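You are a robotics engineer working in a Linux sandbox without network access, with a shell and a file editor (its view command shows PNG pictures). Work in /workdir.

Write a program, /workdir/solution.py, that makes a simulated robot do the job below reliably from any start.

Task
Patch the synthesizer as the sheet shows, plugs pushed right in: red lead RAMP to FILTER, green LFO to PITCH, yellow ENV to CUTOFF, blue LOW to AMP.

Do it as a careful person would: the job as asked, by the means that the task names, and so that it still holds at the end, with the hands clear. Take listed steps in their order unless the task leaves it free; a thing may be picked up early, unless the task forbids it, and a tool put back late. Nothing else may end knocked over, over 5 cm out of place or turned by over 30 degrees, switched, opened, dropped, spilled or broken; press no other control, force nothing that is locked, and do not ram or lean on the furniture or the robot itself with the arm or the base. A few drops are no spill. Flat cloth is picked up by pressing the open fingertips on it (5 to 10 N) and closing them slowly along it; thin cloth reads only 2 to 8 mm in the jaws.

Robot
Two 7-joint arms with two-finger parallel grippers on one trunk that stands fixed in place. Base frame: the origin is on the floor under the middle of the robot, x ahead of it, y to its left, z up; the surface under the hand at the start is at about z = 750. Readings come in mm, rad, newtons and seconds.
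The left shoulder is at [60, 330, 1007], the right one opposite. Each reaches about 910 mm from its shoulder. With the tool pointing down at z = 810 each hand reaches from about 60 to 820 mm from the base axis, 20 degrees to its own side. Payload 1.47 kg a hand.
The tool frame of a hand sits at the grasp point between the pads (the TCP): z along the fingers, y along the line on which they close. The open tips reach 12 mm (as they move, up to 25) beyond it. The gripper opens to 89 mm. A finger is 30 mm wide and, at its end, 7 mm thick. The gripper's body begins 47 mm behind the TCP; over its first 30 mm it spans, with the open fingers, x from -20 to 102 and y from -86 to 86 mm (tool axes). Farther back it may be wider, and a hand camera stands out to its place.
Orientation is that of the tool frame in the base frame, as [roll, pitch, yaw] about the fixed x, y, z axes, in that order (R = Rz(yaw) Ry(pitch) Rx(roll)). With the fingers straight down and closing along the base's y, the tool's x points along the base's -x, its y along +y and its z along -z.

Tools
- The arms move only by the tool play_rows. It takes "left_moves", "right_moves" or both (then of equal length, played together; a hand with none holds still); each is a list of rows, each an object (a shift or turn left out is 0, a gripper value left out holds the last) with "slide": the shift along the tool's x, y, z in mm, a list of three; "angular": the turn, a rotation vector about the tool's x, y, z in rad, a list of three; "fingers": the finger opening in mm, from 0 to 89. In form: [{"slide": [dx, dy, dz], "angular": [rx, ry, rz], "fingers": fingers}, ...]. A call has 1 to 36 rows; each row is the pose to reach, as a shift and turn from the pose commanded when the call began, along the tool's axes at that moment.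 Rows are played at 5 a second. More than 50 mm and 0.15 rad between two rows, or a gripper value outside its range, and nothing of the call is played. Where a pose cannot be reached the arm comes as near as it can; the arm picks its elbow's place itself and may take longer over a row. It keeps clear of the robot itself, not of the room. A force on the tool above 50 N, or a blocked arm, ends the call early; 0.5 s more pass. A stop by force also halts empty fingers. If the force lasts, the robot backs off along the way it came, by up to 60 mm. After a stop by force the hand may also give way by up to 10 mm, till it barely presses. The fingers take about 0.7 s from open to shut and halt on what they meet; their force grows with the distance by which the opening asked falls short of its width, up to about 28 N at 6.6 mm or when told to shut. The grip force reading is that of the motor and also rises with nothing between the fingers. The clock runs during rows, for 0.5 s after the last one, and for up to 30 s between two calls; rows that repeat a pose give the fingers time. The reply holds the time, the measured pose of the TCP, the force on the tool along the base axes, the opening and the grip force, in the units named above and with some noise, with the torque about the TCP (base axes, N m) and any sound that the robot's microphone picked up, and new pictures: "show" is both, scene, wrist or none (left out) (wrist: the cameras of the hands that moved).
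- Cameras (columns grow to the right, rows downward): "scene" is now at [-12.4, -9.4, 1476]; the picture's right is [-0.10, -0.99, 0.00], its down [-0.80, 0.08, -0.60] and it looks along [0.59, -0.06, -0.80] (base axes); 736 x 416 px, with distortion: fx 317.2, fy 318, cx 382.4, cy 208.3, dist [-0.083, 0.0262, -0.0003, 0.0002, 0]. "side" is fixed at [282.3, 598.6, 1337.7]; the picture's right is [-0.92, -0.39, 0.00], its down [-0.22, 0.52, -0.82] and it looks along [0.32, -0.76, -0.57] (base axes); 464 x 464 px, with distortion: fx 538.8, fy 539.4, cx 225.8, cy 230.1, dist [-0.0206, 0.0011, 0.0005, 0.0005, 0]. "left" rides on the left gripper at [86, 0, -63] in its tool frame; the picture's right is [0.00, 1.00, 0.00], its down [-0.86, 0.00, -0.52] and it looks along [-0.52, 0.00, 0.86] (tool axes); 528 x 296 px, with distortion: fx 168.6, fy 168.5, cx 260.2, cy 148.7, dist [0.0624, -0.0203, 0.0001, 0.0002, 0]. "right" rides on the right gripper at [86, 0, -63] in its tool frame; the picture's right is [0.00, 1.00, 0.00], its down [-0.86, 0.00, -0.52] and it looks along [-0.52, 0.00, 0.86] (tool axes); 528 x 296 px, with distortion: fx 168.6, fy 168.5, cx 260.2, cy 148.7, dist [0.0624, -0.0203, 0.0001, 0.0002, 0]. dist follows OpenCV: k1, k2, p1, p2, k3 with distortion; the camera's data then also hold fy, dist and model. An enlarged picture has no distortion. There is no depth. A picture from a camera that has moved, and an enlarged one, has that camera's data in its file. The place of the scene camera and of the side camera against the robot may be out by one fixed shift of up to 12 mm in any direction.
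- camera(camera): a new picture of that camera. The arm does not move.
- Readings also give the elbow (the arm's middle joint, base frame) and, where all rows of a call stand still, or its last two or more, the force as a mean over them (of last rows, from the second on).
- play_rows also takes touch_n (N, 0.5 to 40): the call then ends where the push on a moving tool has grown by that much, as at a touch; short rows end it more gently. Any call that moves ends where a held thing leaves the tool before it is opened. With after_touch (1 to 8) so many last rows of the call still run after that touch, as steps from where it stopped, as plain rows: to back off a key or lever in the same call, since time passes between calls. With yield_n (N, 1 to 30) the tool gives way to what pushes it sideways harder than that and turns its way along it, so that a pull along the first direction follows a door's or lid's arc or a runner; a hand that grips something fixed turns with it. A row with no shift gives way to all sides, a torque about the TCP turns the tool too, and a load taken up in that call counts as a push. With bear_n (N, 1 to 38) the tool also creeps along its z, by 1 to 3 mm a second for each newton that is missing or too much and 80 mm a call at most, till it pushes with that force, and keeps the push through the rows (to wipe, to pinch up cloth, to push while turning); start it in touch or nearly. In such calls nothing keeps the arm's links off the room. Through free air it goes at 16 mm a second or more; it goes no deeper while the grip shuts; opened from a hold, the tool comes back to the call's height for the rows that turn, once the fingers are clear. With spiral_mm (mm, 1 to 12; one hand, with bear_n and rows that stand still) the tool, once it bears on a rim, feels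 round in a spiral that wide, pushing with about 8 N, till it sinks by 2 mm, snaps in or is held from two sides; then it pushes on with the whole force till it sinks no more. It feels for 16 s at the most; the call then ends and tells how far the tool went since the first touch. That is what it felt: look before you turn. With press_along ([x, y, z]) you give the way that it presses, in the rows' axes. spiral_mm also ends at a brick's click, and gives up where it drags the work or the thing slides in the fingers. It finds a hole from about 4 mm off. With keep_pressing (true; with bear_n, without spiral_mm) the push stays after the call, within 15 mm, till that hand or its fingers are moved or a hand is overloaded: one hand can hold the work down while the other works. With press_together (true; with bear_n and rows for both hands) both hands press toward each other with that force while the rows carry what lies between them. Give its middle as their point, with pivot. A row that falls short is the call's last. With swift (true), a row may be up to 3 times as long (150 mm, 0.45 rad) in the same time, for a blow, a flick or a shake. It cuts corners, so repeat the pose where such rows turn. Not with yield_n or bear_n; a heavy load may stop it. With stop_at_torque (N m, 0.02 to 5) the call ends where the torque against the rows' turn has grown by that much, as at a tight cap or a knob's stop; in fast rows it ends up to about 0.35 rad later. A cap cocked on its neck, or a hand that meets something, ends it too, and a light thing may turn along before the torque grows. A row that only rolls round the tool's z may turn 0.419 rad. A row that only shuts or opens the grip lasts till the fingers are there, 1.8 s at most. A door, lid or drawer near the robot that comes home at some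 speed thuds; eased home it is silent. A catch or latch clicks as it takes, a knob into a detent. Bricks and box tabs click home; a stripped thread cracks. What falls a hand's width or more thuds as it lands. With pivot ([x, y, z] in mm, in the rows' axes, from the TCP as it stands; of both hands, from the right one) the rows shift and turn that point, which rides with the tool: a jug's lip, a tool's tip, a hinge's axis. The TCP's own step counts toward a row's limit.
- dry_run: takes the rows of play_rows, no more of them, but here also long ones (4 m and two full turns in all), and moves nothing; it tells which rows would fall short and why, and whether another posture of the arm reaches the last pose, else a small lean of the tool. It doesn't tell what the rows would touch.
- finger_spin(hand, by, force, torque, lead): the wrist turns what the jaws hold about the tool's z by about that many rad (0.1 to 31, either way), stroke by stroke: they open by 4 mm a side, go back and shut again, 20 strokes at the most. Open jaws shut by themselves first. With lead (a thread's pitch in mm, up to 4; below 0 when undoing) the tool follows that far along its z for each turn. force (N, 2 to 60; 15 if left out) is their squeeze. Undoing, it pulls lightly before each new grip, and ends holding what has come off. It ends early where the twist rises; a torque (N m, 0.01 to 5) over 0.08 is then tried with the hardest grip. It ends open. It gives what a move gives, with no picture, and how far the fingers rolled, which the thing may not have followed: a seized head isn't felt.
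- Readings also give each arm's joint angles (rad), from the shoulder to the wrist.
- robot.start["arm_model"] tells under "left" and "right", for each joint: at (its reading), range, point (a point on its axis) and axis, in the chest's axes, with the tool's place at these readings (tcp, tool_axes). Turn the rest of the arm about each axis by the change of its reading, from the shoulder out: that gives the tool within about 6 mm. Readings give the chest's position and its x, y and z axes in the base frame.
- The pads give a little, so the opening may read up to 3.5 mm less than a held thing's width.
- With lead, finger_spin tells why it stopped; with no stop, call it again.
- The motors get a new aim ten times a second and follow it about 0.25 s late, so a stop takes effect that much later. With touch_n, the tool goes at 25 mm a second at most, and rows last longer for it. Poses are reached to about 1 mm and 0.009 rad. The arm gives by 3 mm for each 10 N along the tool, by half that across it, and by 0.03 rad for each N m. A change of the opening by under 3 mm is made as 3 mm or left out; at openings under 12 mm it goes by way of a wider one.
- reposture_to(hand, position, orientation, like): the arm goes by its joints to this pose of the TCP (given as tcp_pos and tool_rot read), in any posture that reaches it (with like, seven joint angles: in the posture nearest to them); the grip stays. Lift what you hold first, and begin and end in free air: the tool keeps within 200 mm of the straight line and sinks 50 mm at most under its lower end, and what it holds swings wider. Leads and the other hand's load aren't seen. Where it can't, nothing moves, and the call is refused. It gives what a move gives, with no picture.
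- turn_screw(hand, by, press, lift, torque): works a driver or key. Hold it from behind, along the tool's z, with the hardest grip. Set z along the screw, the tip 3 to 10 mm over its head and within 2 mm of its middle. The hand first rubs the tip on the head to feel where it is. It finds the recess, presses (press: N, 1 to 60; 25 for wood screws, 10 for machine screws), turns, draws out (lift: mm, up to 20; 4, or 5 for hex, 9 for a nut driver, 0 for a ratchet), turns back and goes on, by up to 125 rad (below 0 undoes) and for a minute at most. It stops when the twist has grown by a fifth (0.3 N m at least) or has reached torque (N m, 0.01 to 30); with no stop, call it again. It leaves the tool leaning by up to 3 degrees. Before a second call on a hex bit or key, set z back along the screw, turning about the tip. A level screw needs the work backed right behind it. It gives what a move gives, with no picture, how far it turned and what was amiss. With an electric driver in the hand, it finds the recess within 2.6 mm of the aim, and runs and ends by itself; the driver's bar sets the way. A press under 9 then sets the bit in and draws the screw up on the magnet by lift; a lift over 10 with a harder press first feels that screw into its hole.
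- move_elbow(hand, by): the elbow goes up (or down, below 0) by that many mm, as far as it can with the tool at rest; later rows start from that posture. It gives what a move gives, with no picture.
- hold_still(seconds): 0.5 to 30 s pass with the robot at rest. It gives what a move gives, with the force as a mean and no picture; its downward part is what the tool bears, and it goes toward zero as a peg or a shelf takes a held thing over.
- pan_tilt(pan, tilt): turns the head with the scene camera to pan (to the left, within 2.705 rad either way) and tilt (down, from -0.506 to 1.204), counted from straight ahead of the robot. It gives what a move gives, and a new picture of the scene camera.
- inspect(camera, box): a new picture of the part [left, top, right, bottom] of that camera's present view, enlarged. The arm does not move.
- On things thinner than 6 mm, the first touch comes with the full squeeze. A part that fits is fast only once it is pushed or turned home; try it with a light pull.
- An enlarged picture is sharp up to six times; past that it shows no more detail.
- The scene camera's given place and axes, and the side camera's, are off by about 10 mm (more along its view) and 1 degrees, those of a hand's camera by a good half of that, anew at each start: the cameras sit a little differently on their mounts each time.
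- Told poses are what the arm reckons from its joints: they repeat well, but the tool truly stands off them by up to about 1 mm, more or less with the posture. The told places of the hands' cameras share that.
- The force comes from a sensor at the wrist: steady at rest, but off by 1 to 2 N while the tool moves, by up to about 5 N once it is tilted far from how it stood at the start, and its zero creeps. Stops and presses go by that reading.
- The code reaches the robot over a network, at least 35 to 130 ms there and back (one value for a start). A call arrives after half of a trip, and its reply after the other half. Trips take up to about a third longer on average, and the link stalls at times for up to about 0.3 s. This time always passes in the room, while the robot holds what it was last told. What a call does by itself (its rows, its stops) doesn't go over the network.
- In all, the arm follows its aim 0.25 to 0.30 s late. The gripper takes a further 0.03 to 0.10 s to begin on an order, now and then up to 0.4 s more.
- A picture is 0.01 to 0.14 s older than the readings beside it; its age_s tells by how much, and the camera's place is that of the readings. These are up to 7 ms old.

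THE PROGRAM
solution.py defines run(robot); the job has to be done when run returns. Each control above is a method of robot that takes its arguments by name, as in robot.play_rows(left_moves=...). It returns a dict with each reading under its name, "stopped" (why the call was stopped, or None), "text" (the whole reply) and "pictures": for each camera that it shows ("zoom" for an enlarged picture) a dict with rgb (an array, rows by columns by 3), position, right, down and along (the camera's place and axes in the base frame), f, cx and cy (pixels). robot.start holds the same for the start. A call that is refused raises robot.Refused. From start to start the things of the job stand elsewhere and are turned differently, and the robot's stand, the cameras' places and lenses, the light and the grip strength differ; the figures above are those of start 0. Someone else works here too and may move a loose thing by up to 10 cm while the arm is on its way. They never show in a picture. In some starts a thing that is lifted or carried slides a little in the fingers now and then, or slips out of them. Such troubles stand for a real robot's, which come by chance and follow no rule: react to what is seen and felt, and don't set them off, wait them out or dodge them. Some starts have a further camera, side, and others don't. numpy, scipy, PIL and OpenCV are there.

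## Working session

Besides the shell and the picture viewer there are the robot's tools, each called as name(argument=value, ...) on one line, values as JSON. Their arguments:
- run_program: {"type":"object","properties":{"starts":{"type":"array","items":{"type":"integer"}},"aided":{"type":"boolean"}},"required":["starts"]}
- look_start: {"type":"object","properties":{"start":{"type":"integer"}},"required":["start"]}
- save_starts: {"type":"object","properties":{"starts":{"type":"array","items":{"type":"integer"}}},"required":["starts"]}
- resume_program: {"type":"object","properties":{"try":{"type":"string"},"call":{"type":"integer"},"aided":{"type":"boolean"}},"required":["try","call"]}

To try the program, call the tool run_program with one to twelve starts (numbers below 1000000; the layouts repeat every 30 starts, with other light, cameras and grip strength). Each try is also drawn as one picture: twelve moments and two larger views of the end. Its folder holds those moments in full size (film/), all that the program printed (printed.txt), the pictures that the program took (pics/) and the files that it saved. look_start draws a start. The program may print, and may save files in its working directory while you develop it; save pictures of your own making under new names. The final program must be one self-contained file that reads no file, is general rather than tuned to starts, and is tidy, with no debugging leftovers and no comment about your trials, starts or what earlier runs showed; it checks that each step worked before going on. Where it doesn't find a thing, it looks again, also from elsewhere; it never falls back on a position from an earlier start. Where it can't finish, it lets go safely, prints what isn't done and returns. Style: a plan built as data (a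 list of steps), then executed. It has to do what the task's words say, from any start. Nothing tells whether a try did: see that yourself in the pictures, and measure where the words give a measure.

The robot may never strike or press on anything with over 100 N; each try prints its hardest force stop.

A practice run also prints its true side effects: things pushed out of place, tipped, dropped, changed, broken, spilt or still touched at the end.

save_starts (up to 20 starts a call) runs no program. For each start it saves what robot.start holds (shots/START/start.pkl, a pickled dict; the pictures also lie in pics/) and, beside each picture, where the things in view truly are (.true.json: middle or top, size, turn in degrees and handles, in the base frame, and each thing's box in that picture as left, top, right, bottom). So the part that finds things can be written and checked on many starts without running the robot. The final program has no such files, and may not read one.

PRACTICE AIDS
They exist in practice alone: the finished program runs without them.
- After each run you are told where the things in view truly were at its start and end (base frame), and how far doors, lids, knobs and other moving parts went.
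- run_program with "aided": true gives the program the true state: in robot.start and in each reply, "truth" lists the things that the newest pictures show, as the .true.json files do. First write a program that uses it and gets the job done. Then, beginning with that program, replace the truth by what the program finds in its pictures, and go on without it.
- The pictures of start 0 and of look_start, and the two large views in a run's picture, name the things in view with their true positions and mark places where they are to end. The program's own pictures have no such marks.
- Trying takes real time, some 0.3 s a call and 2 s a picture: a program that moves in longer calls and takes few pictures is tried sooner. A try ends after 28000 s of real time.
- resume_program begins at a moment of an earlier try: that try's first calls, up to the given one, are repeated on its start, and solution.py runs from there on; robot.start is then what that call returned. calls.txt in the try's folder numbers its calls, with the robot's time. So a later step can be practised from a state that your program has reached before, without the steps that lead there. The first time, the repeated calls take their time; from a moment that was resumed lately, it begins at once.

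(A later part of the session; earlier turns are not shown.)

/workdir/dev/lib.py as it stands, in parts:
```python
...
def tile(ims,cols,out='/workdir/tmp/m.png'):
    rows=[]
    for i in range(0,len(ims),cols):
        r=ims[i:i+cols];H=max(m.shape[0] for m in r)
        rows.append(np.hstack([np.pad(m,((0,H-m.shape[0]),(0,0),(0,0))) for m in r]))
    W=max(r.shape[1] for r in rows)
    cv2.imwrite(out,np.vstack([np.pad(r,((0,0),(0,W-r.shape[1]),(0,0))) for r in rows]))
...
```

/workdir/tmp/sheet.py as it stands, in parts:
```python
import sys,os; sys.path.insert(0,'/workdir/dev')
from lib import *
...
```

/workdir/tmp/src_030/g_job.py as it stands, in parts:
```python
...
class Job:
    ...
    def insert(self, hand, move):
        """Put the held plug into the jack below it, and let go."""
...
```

View /workdir/runs/030_start121/film.png

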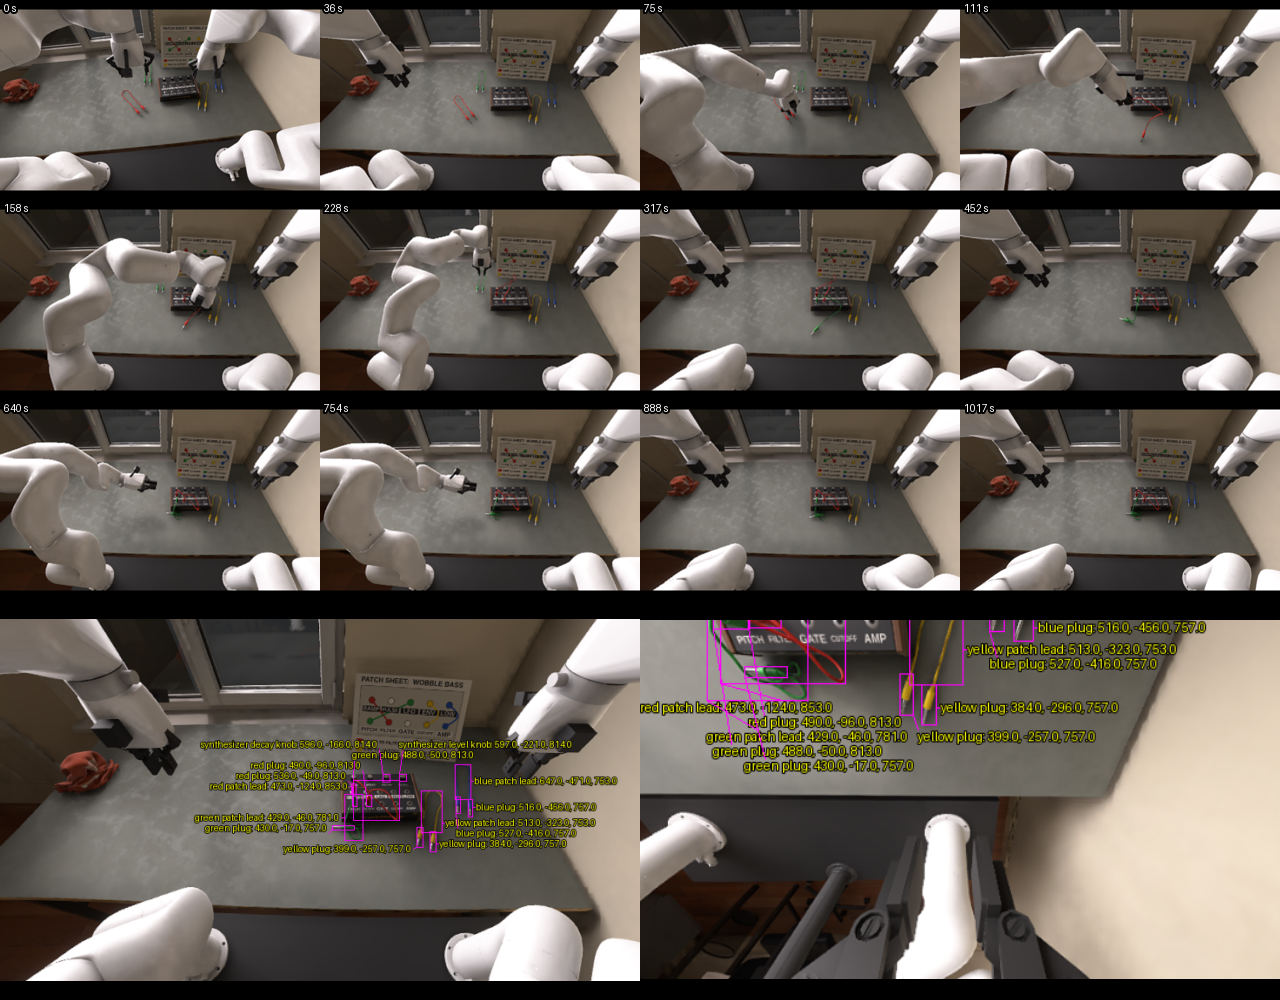

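```bash
cd /workdir && ls runs/030_start121/pics | grep png | tr '\n' ' '; echo; cat > tmp/p.py <<'E'
import sys,glob,os; sys.path.insert(0,'/workdir/dev')
from lib import *
# usage: p.py cols scale run:a-b,c   (picture numbers of a clean run)
cols,sc=int(sys.argv[1]),float(sys.argv[2]); ims=[]
for a in sys.argv[3:]:
    run,sel=a.split(':'); d='/workdir/runs/'+run.replace('_','_start')
    ins=[l.split() for l in open(d+'/calls.txt') if 'inspect' in l]
    fs=sorted(glob.glob(d+'/pics/*zoom*.png'))
    for k,f in enumerate(fs):
        n=int(ins[k][0]); ok=False
        for s in sel.split(','):
            if s==str(n) or ('-' in s and int(s.split('-')[0])<=n<=int(s.split('-')[1])): ok=True
        if ok:
            im=cv2.imread(f); k=sc*528/im.shape[1]; im=cv2.resize(im,(int(528*sc),int(296*sc)),interpolation=cv2.INTER_AREA if k<1 else cv2.INTER_CUBIC)
            cv2.putText(im,f"{run[4:]}:{n}",(3,13),0,.45,(0,255,255)); ims.append(im)
tile(ims,cols)
E
grep inspect runs/030_start121/calls.txt | awk '{printf "%s(%d) ",$1,$2}'
```

```text
000_left.png 000_right.png 000_scene.png 000_side.png 010_scene.png 011_zoom.png 012_zoom.png 016_zoom.png 019_zoom.png 023_zoom.png 031_zoom.png 034_zoom.png 038_zoom.png 043_zoom.png 044_zoom.png 048_zoom.png 050_zoom.png 055_zoom.png 079_zoom.png 080_zoom.png 096_zoom.png 097_zoom.png 102_zoom.png 104_zoom.png 109_zoom.png 118_zoom.png 119_zoom.png 134_zoom.png 135_zoom.png 139_zoom.png 141_zoom.png 145_zoom.png 164_zoom.png 165_zoom.png 180_zoom.png 181_zoom.png 185_zoom.png 187_zoom.png 191_zoom.png 200_zoom.png 213_zoom.png 214_zoom.png 218_zoom.png 220_zoom.png 224_zoom.png 233_zoom.png 246_zoom.png 247_zoom.png 250_zoom.png 252_zoom.png 256_zoom.png 262_zoom.png 263_zoom.png 266_zoom.png 268_zoom.png 274_zoom.png 280_zoom.png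 281_zoom.png 285_zoom.png 287_zoom.png 294_zoom.png 301_zoom.png 302_zoom.png 323_zoom.png 324_zoom.png 337_zoom.png 338_zoom.png 342_zoom.png 344_zoom.png 348_zoom.png 349_zoom.png 370_zoom.png 371_zoom.png 384_zoom.png 385_zoom.png 406_zoom.png 407_zoom.png 419_zoom.png 420_zoom.png 424_zoom.png 426_zoom.png 432_zoom.png 437_zoom.png 438_zoom.png 442_zoom.png 444_zoom.png 450_zoom.png 454_zoom.png 455_zoom.png 475_zoom.png 476_zoom.png 489_zoom.png 490_zoom.png 
9(14) 10(16) 13(21) 16(25) 19(30) 25(41) 28(44) 31(50) 35(60) 36(60) 39(65) 41(66) 45(73) 61(116) 62(116) 74(150) 75(151) 79(158) 81(159) 85(166) 93(184) 94(184) 106(224) 107(224) 110(229) 112(230) 116(237) 132(280) 133(280) 145(317) 146(317) 150(324) 152(325) 156(332) 164(349) 175(385) 176(386) 180(391) 182(393) 186(400) 194(417) 205(452) 206(453) 209(458) 211(460) 215(467) 220(485) 221(485) 224(490) 226(492) 232(501) 237(517) 238(518) 242(525) 244(526) 251(541) 257(562) 258(563) 277(616) 278(616) 290(649) 291(650) 295(656) 297(658) 301(670) 302(670) 321(723) 322(723) 334(764) 335(764) 355(818) 356(818) 367(852) 368(853) 372(859) 374(861) 380(874) 384(888) 385(889) 389(894) 391(895) 397(907) 401(922) 402(922) 421(975) 422(975) 434(1016) 435(1017) 
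```

```bash
cd /workdir && python3 tmp/p.py 4 0.9 030_121:145-258
```

```text
(no output)
```

View /workdir/tmp/m.png

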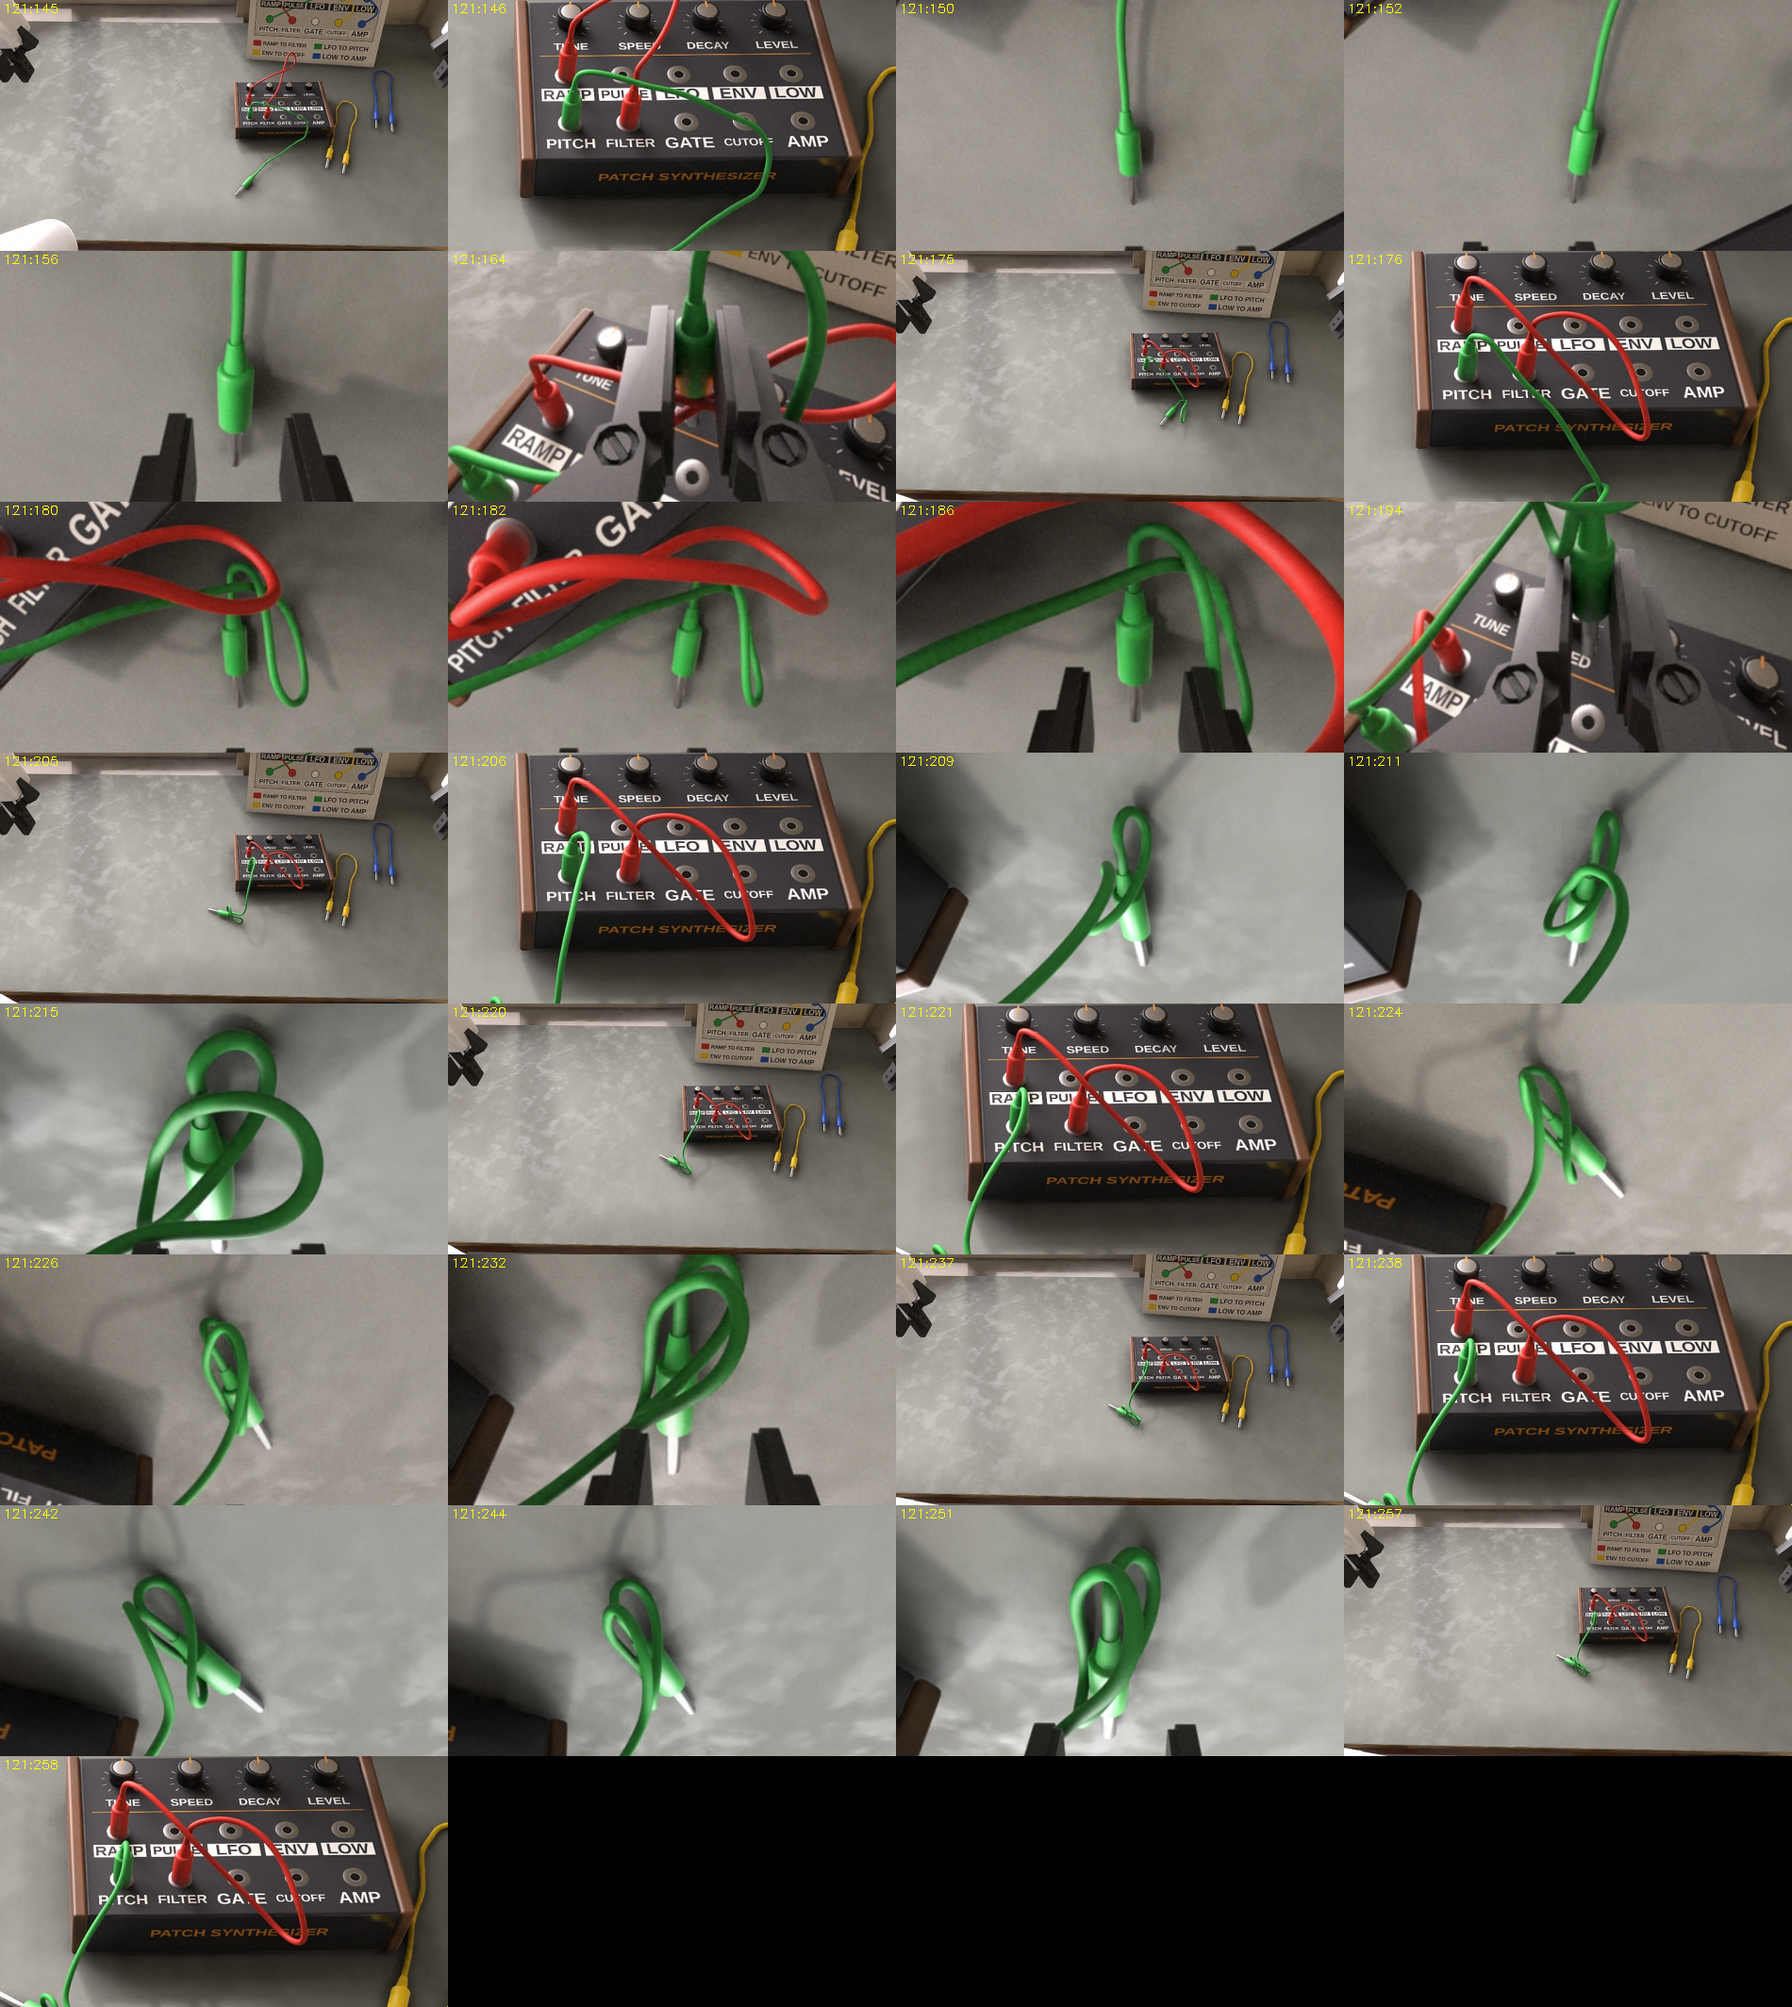

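```bash
cd /workdir && python3 tmp/p.py 4 0.8 030_121:277-435
```

```text
(no output)
```

View /workdir/tmp/m.png

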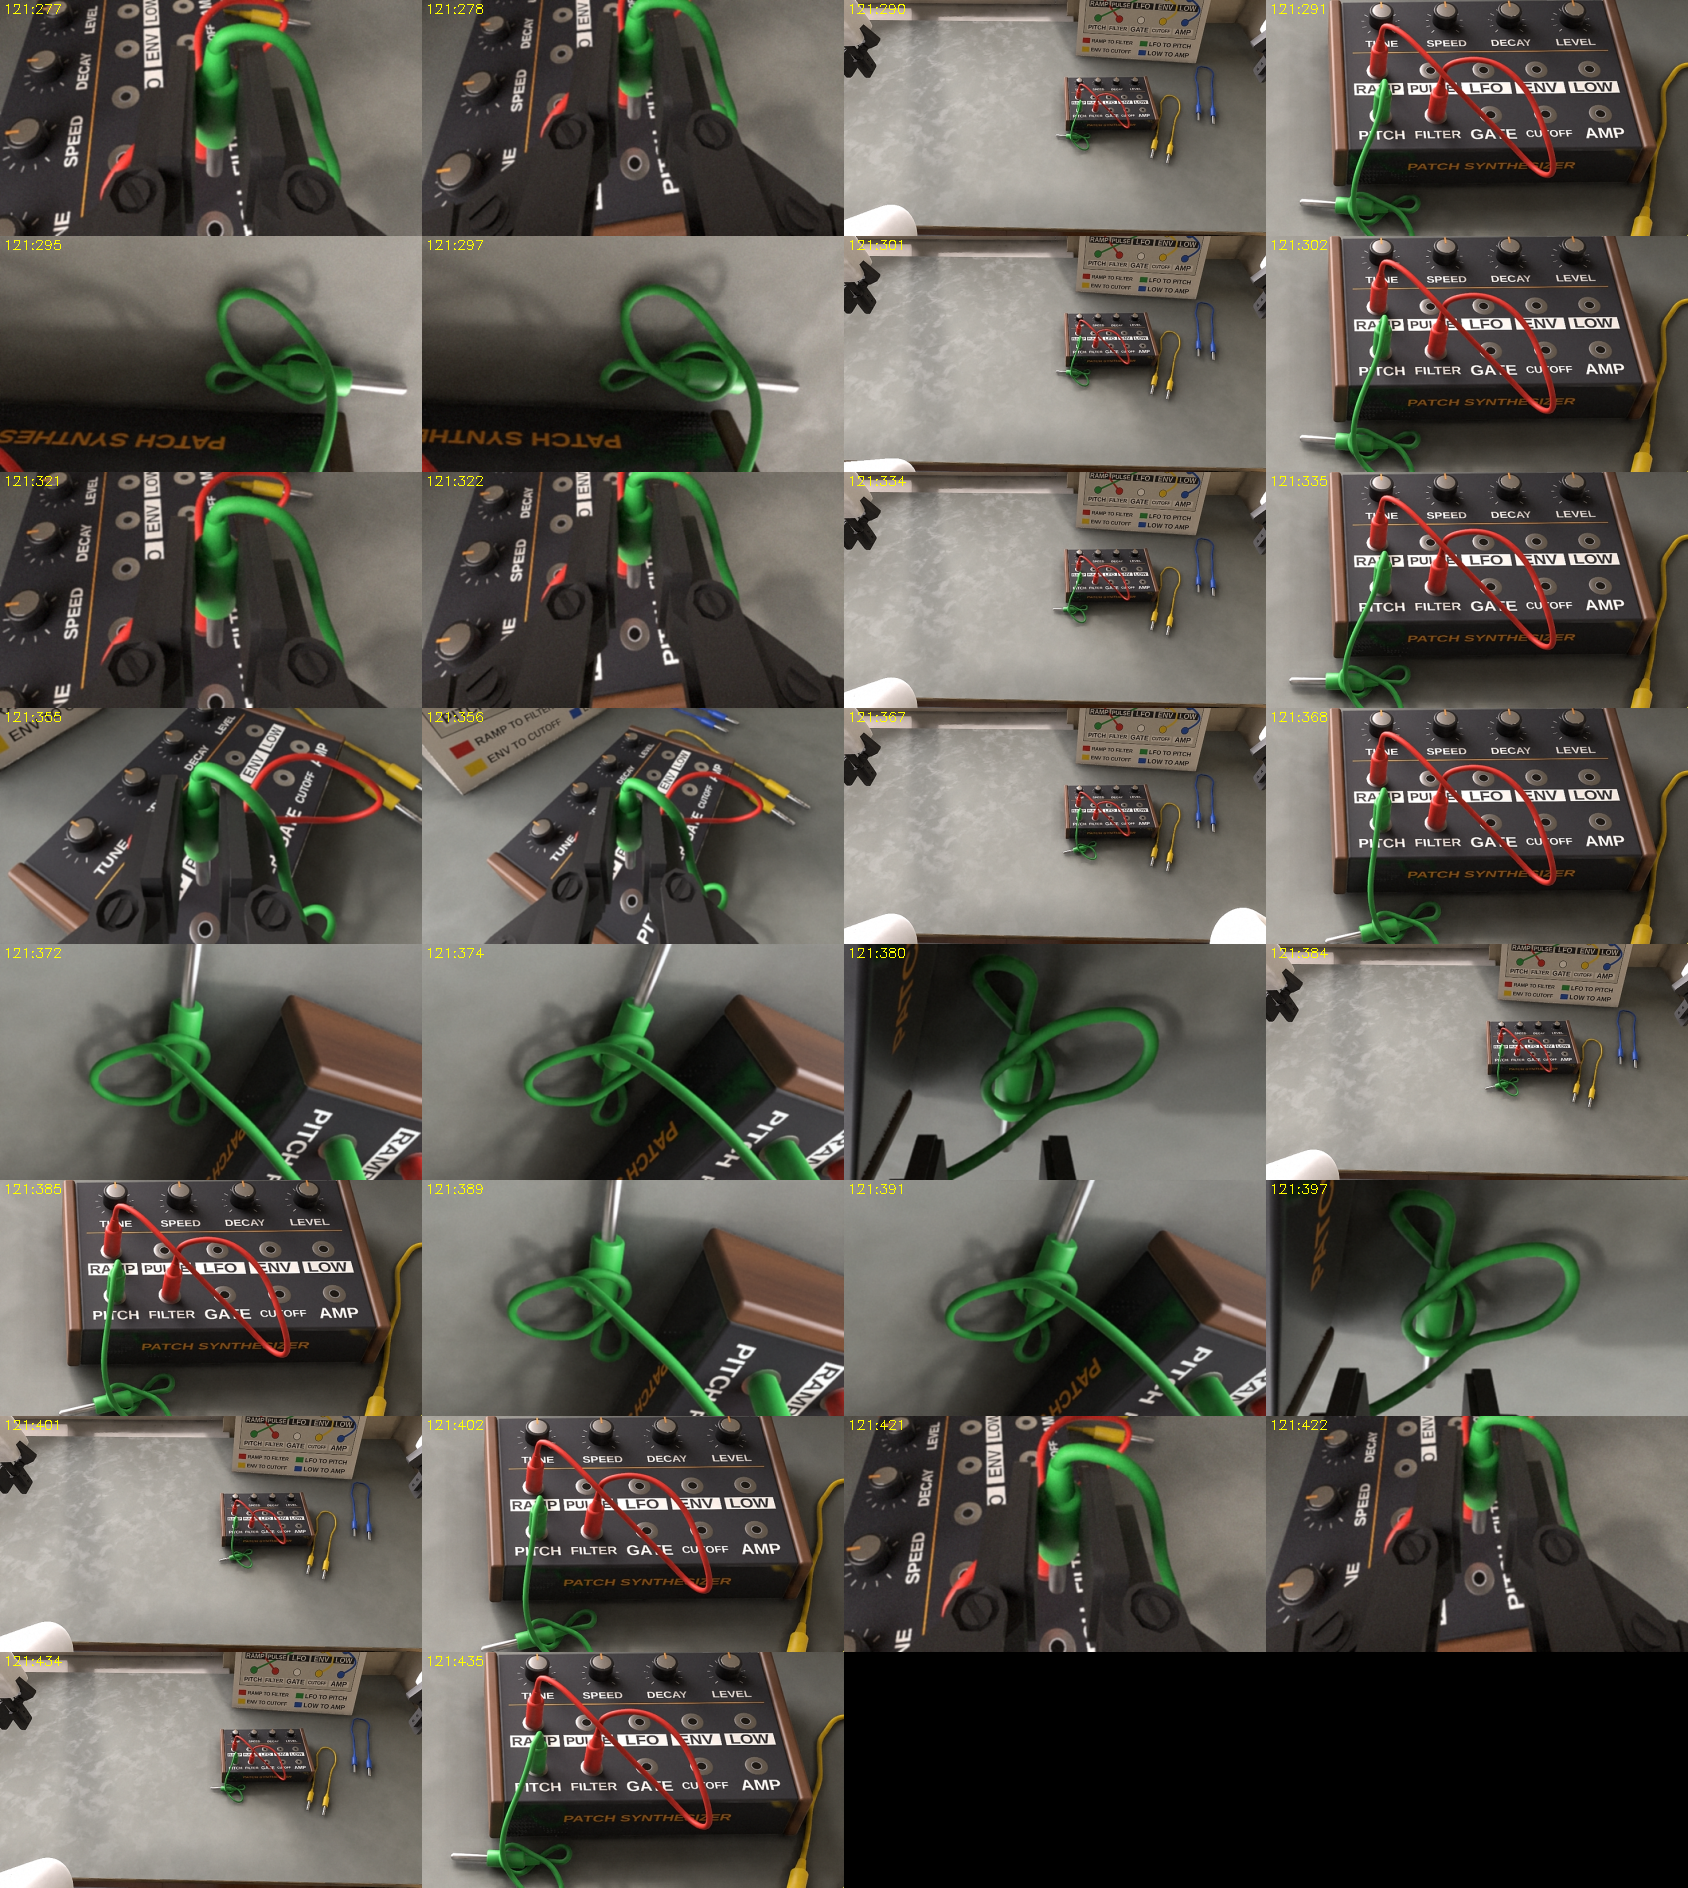

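```bash
cd /workdir && grep inspect runs/030_start129/calls.txt | awk '{printf "%s(%d) ",$1,$2}'; python3 tmp/p.py 4 0.9 030_129:140-320
```

```text
9(14) 10(16) 13(21) 16(25) 19(30) 25(41) 28(45) 31(50) 35(59) 36(59) 39(63) 41(65) 45(72) 61(114) 62(114) 74(148) 75(148) 79(155) 81(156) 85(163) 93(180) 94(180) 105(214) 106(214) 109(218) 111(220) 115(227) 131(269) 132(269) 144(312) 145(313) 149(317) 151(319) 155(326) 163(343) 164(343) 183(402) 184(403) 188(408) 203(447) 204(448) 207(452) 209(453) 213(460) 222(478) 223(479) 230(496) 248(541) 249(541) 252(545) 256(553) 257(553) 261(560) 263(562) 267(569) 275(586) 276(587) 294(645) 295(645) 299(651) 314(686) 315(686) 318(690) 320(691) 324(698) 332(714) 333(714) 335(715) 337(716) 349(766) 350(766) 353(772) 355(773) 359(780) 389(864) 390(864) 402(913) 403(914) 406(918) 408(920) 412(927) 420(944) 421(945) 433(978) 434(979) 437(983) 439(984) 443(991) 459(1033) 460(1033) 472(1071) 473(1072) 476(1076) 478(1077) 482(1084) 491(1102) 492(1102) 505(1138) 506(1138) 
```

View /workdir/tmp/m.png

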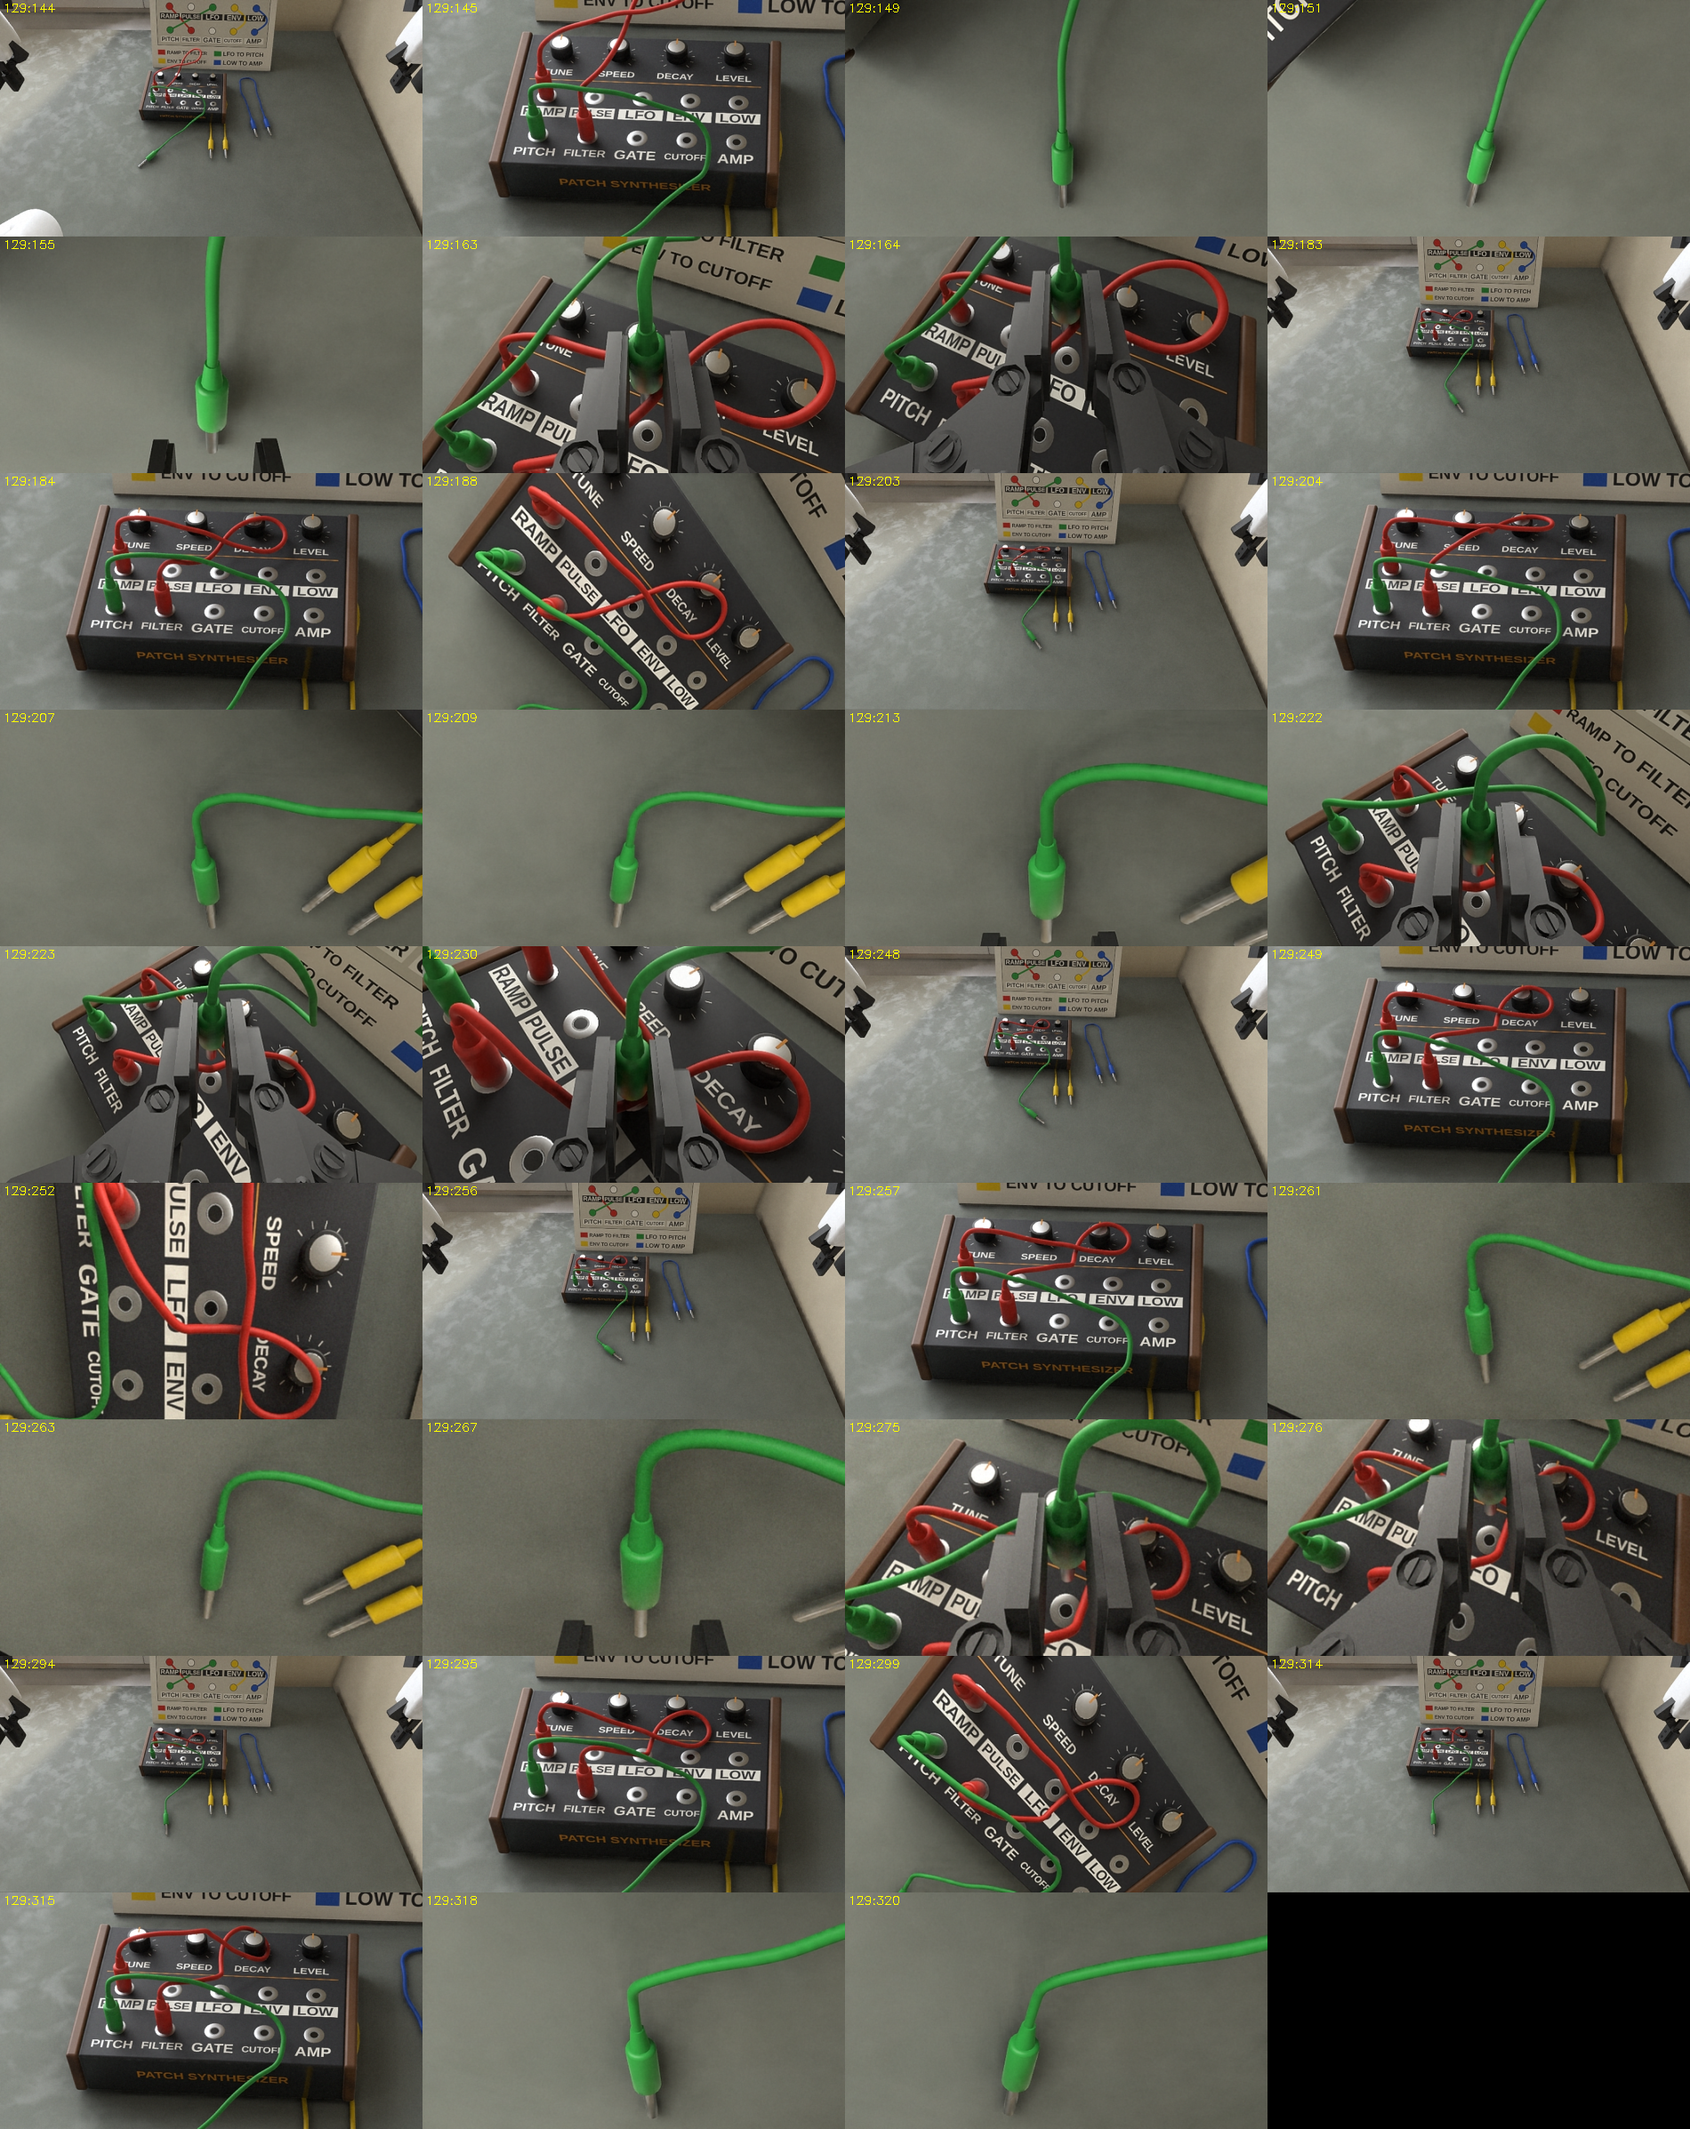

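```bash
cd /workdir && cat > tmp/lfo.py <<'E'
import sys,glob,os,json; sys.path.insert(0,'/workdir/dev')
from lib import *
ims=[]
for d in sorted(glob.glob('/workdir/runs/'+sys.argv[1]+'_start*')):
    ins=[l.split() for l in open(d+'/calls.txt') if 'inspect' in l]
    fs=sorted(glob.glob(d+'/pics/*zoom*.png'))
    # scene pictures come in pairs
    sizes=[cv2.imread(f).shape[1] for f in fs]
    sc=[k for k in range(len(fs)) if sizes[k]>600]
    close=sc[1::2]
    # close[0]=calib, [1]=before red1, [2]=before red2, [3]=before green1, [4]=before green2
    k=close[4]
    for kk in (close[3],k,k+4,close[5]):
        im=cv2.resize(cv2.imread(fs[kk]),(440,248),interpolation=cv2.INTER_AREA)
        cv2.putText(im,f"{d[-3:]}:{ins[kk][0]}",(3,13),0,.45,(0,255,255)); ims.append(im)
tile(ims[:24],4) if sys.argv[2]=='0' else tile(ims[24:],4)
E
python3 tmp/lfo.py 030 0; cp tmp/m.png tmp/m0.png; python3 tmp/lfo.py 030 1
```

```text
(no output)
```

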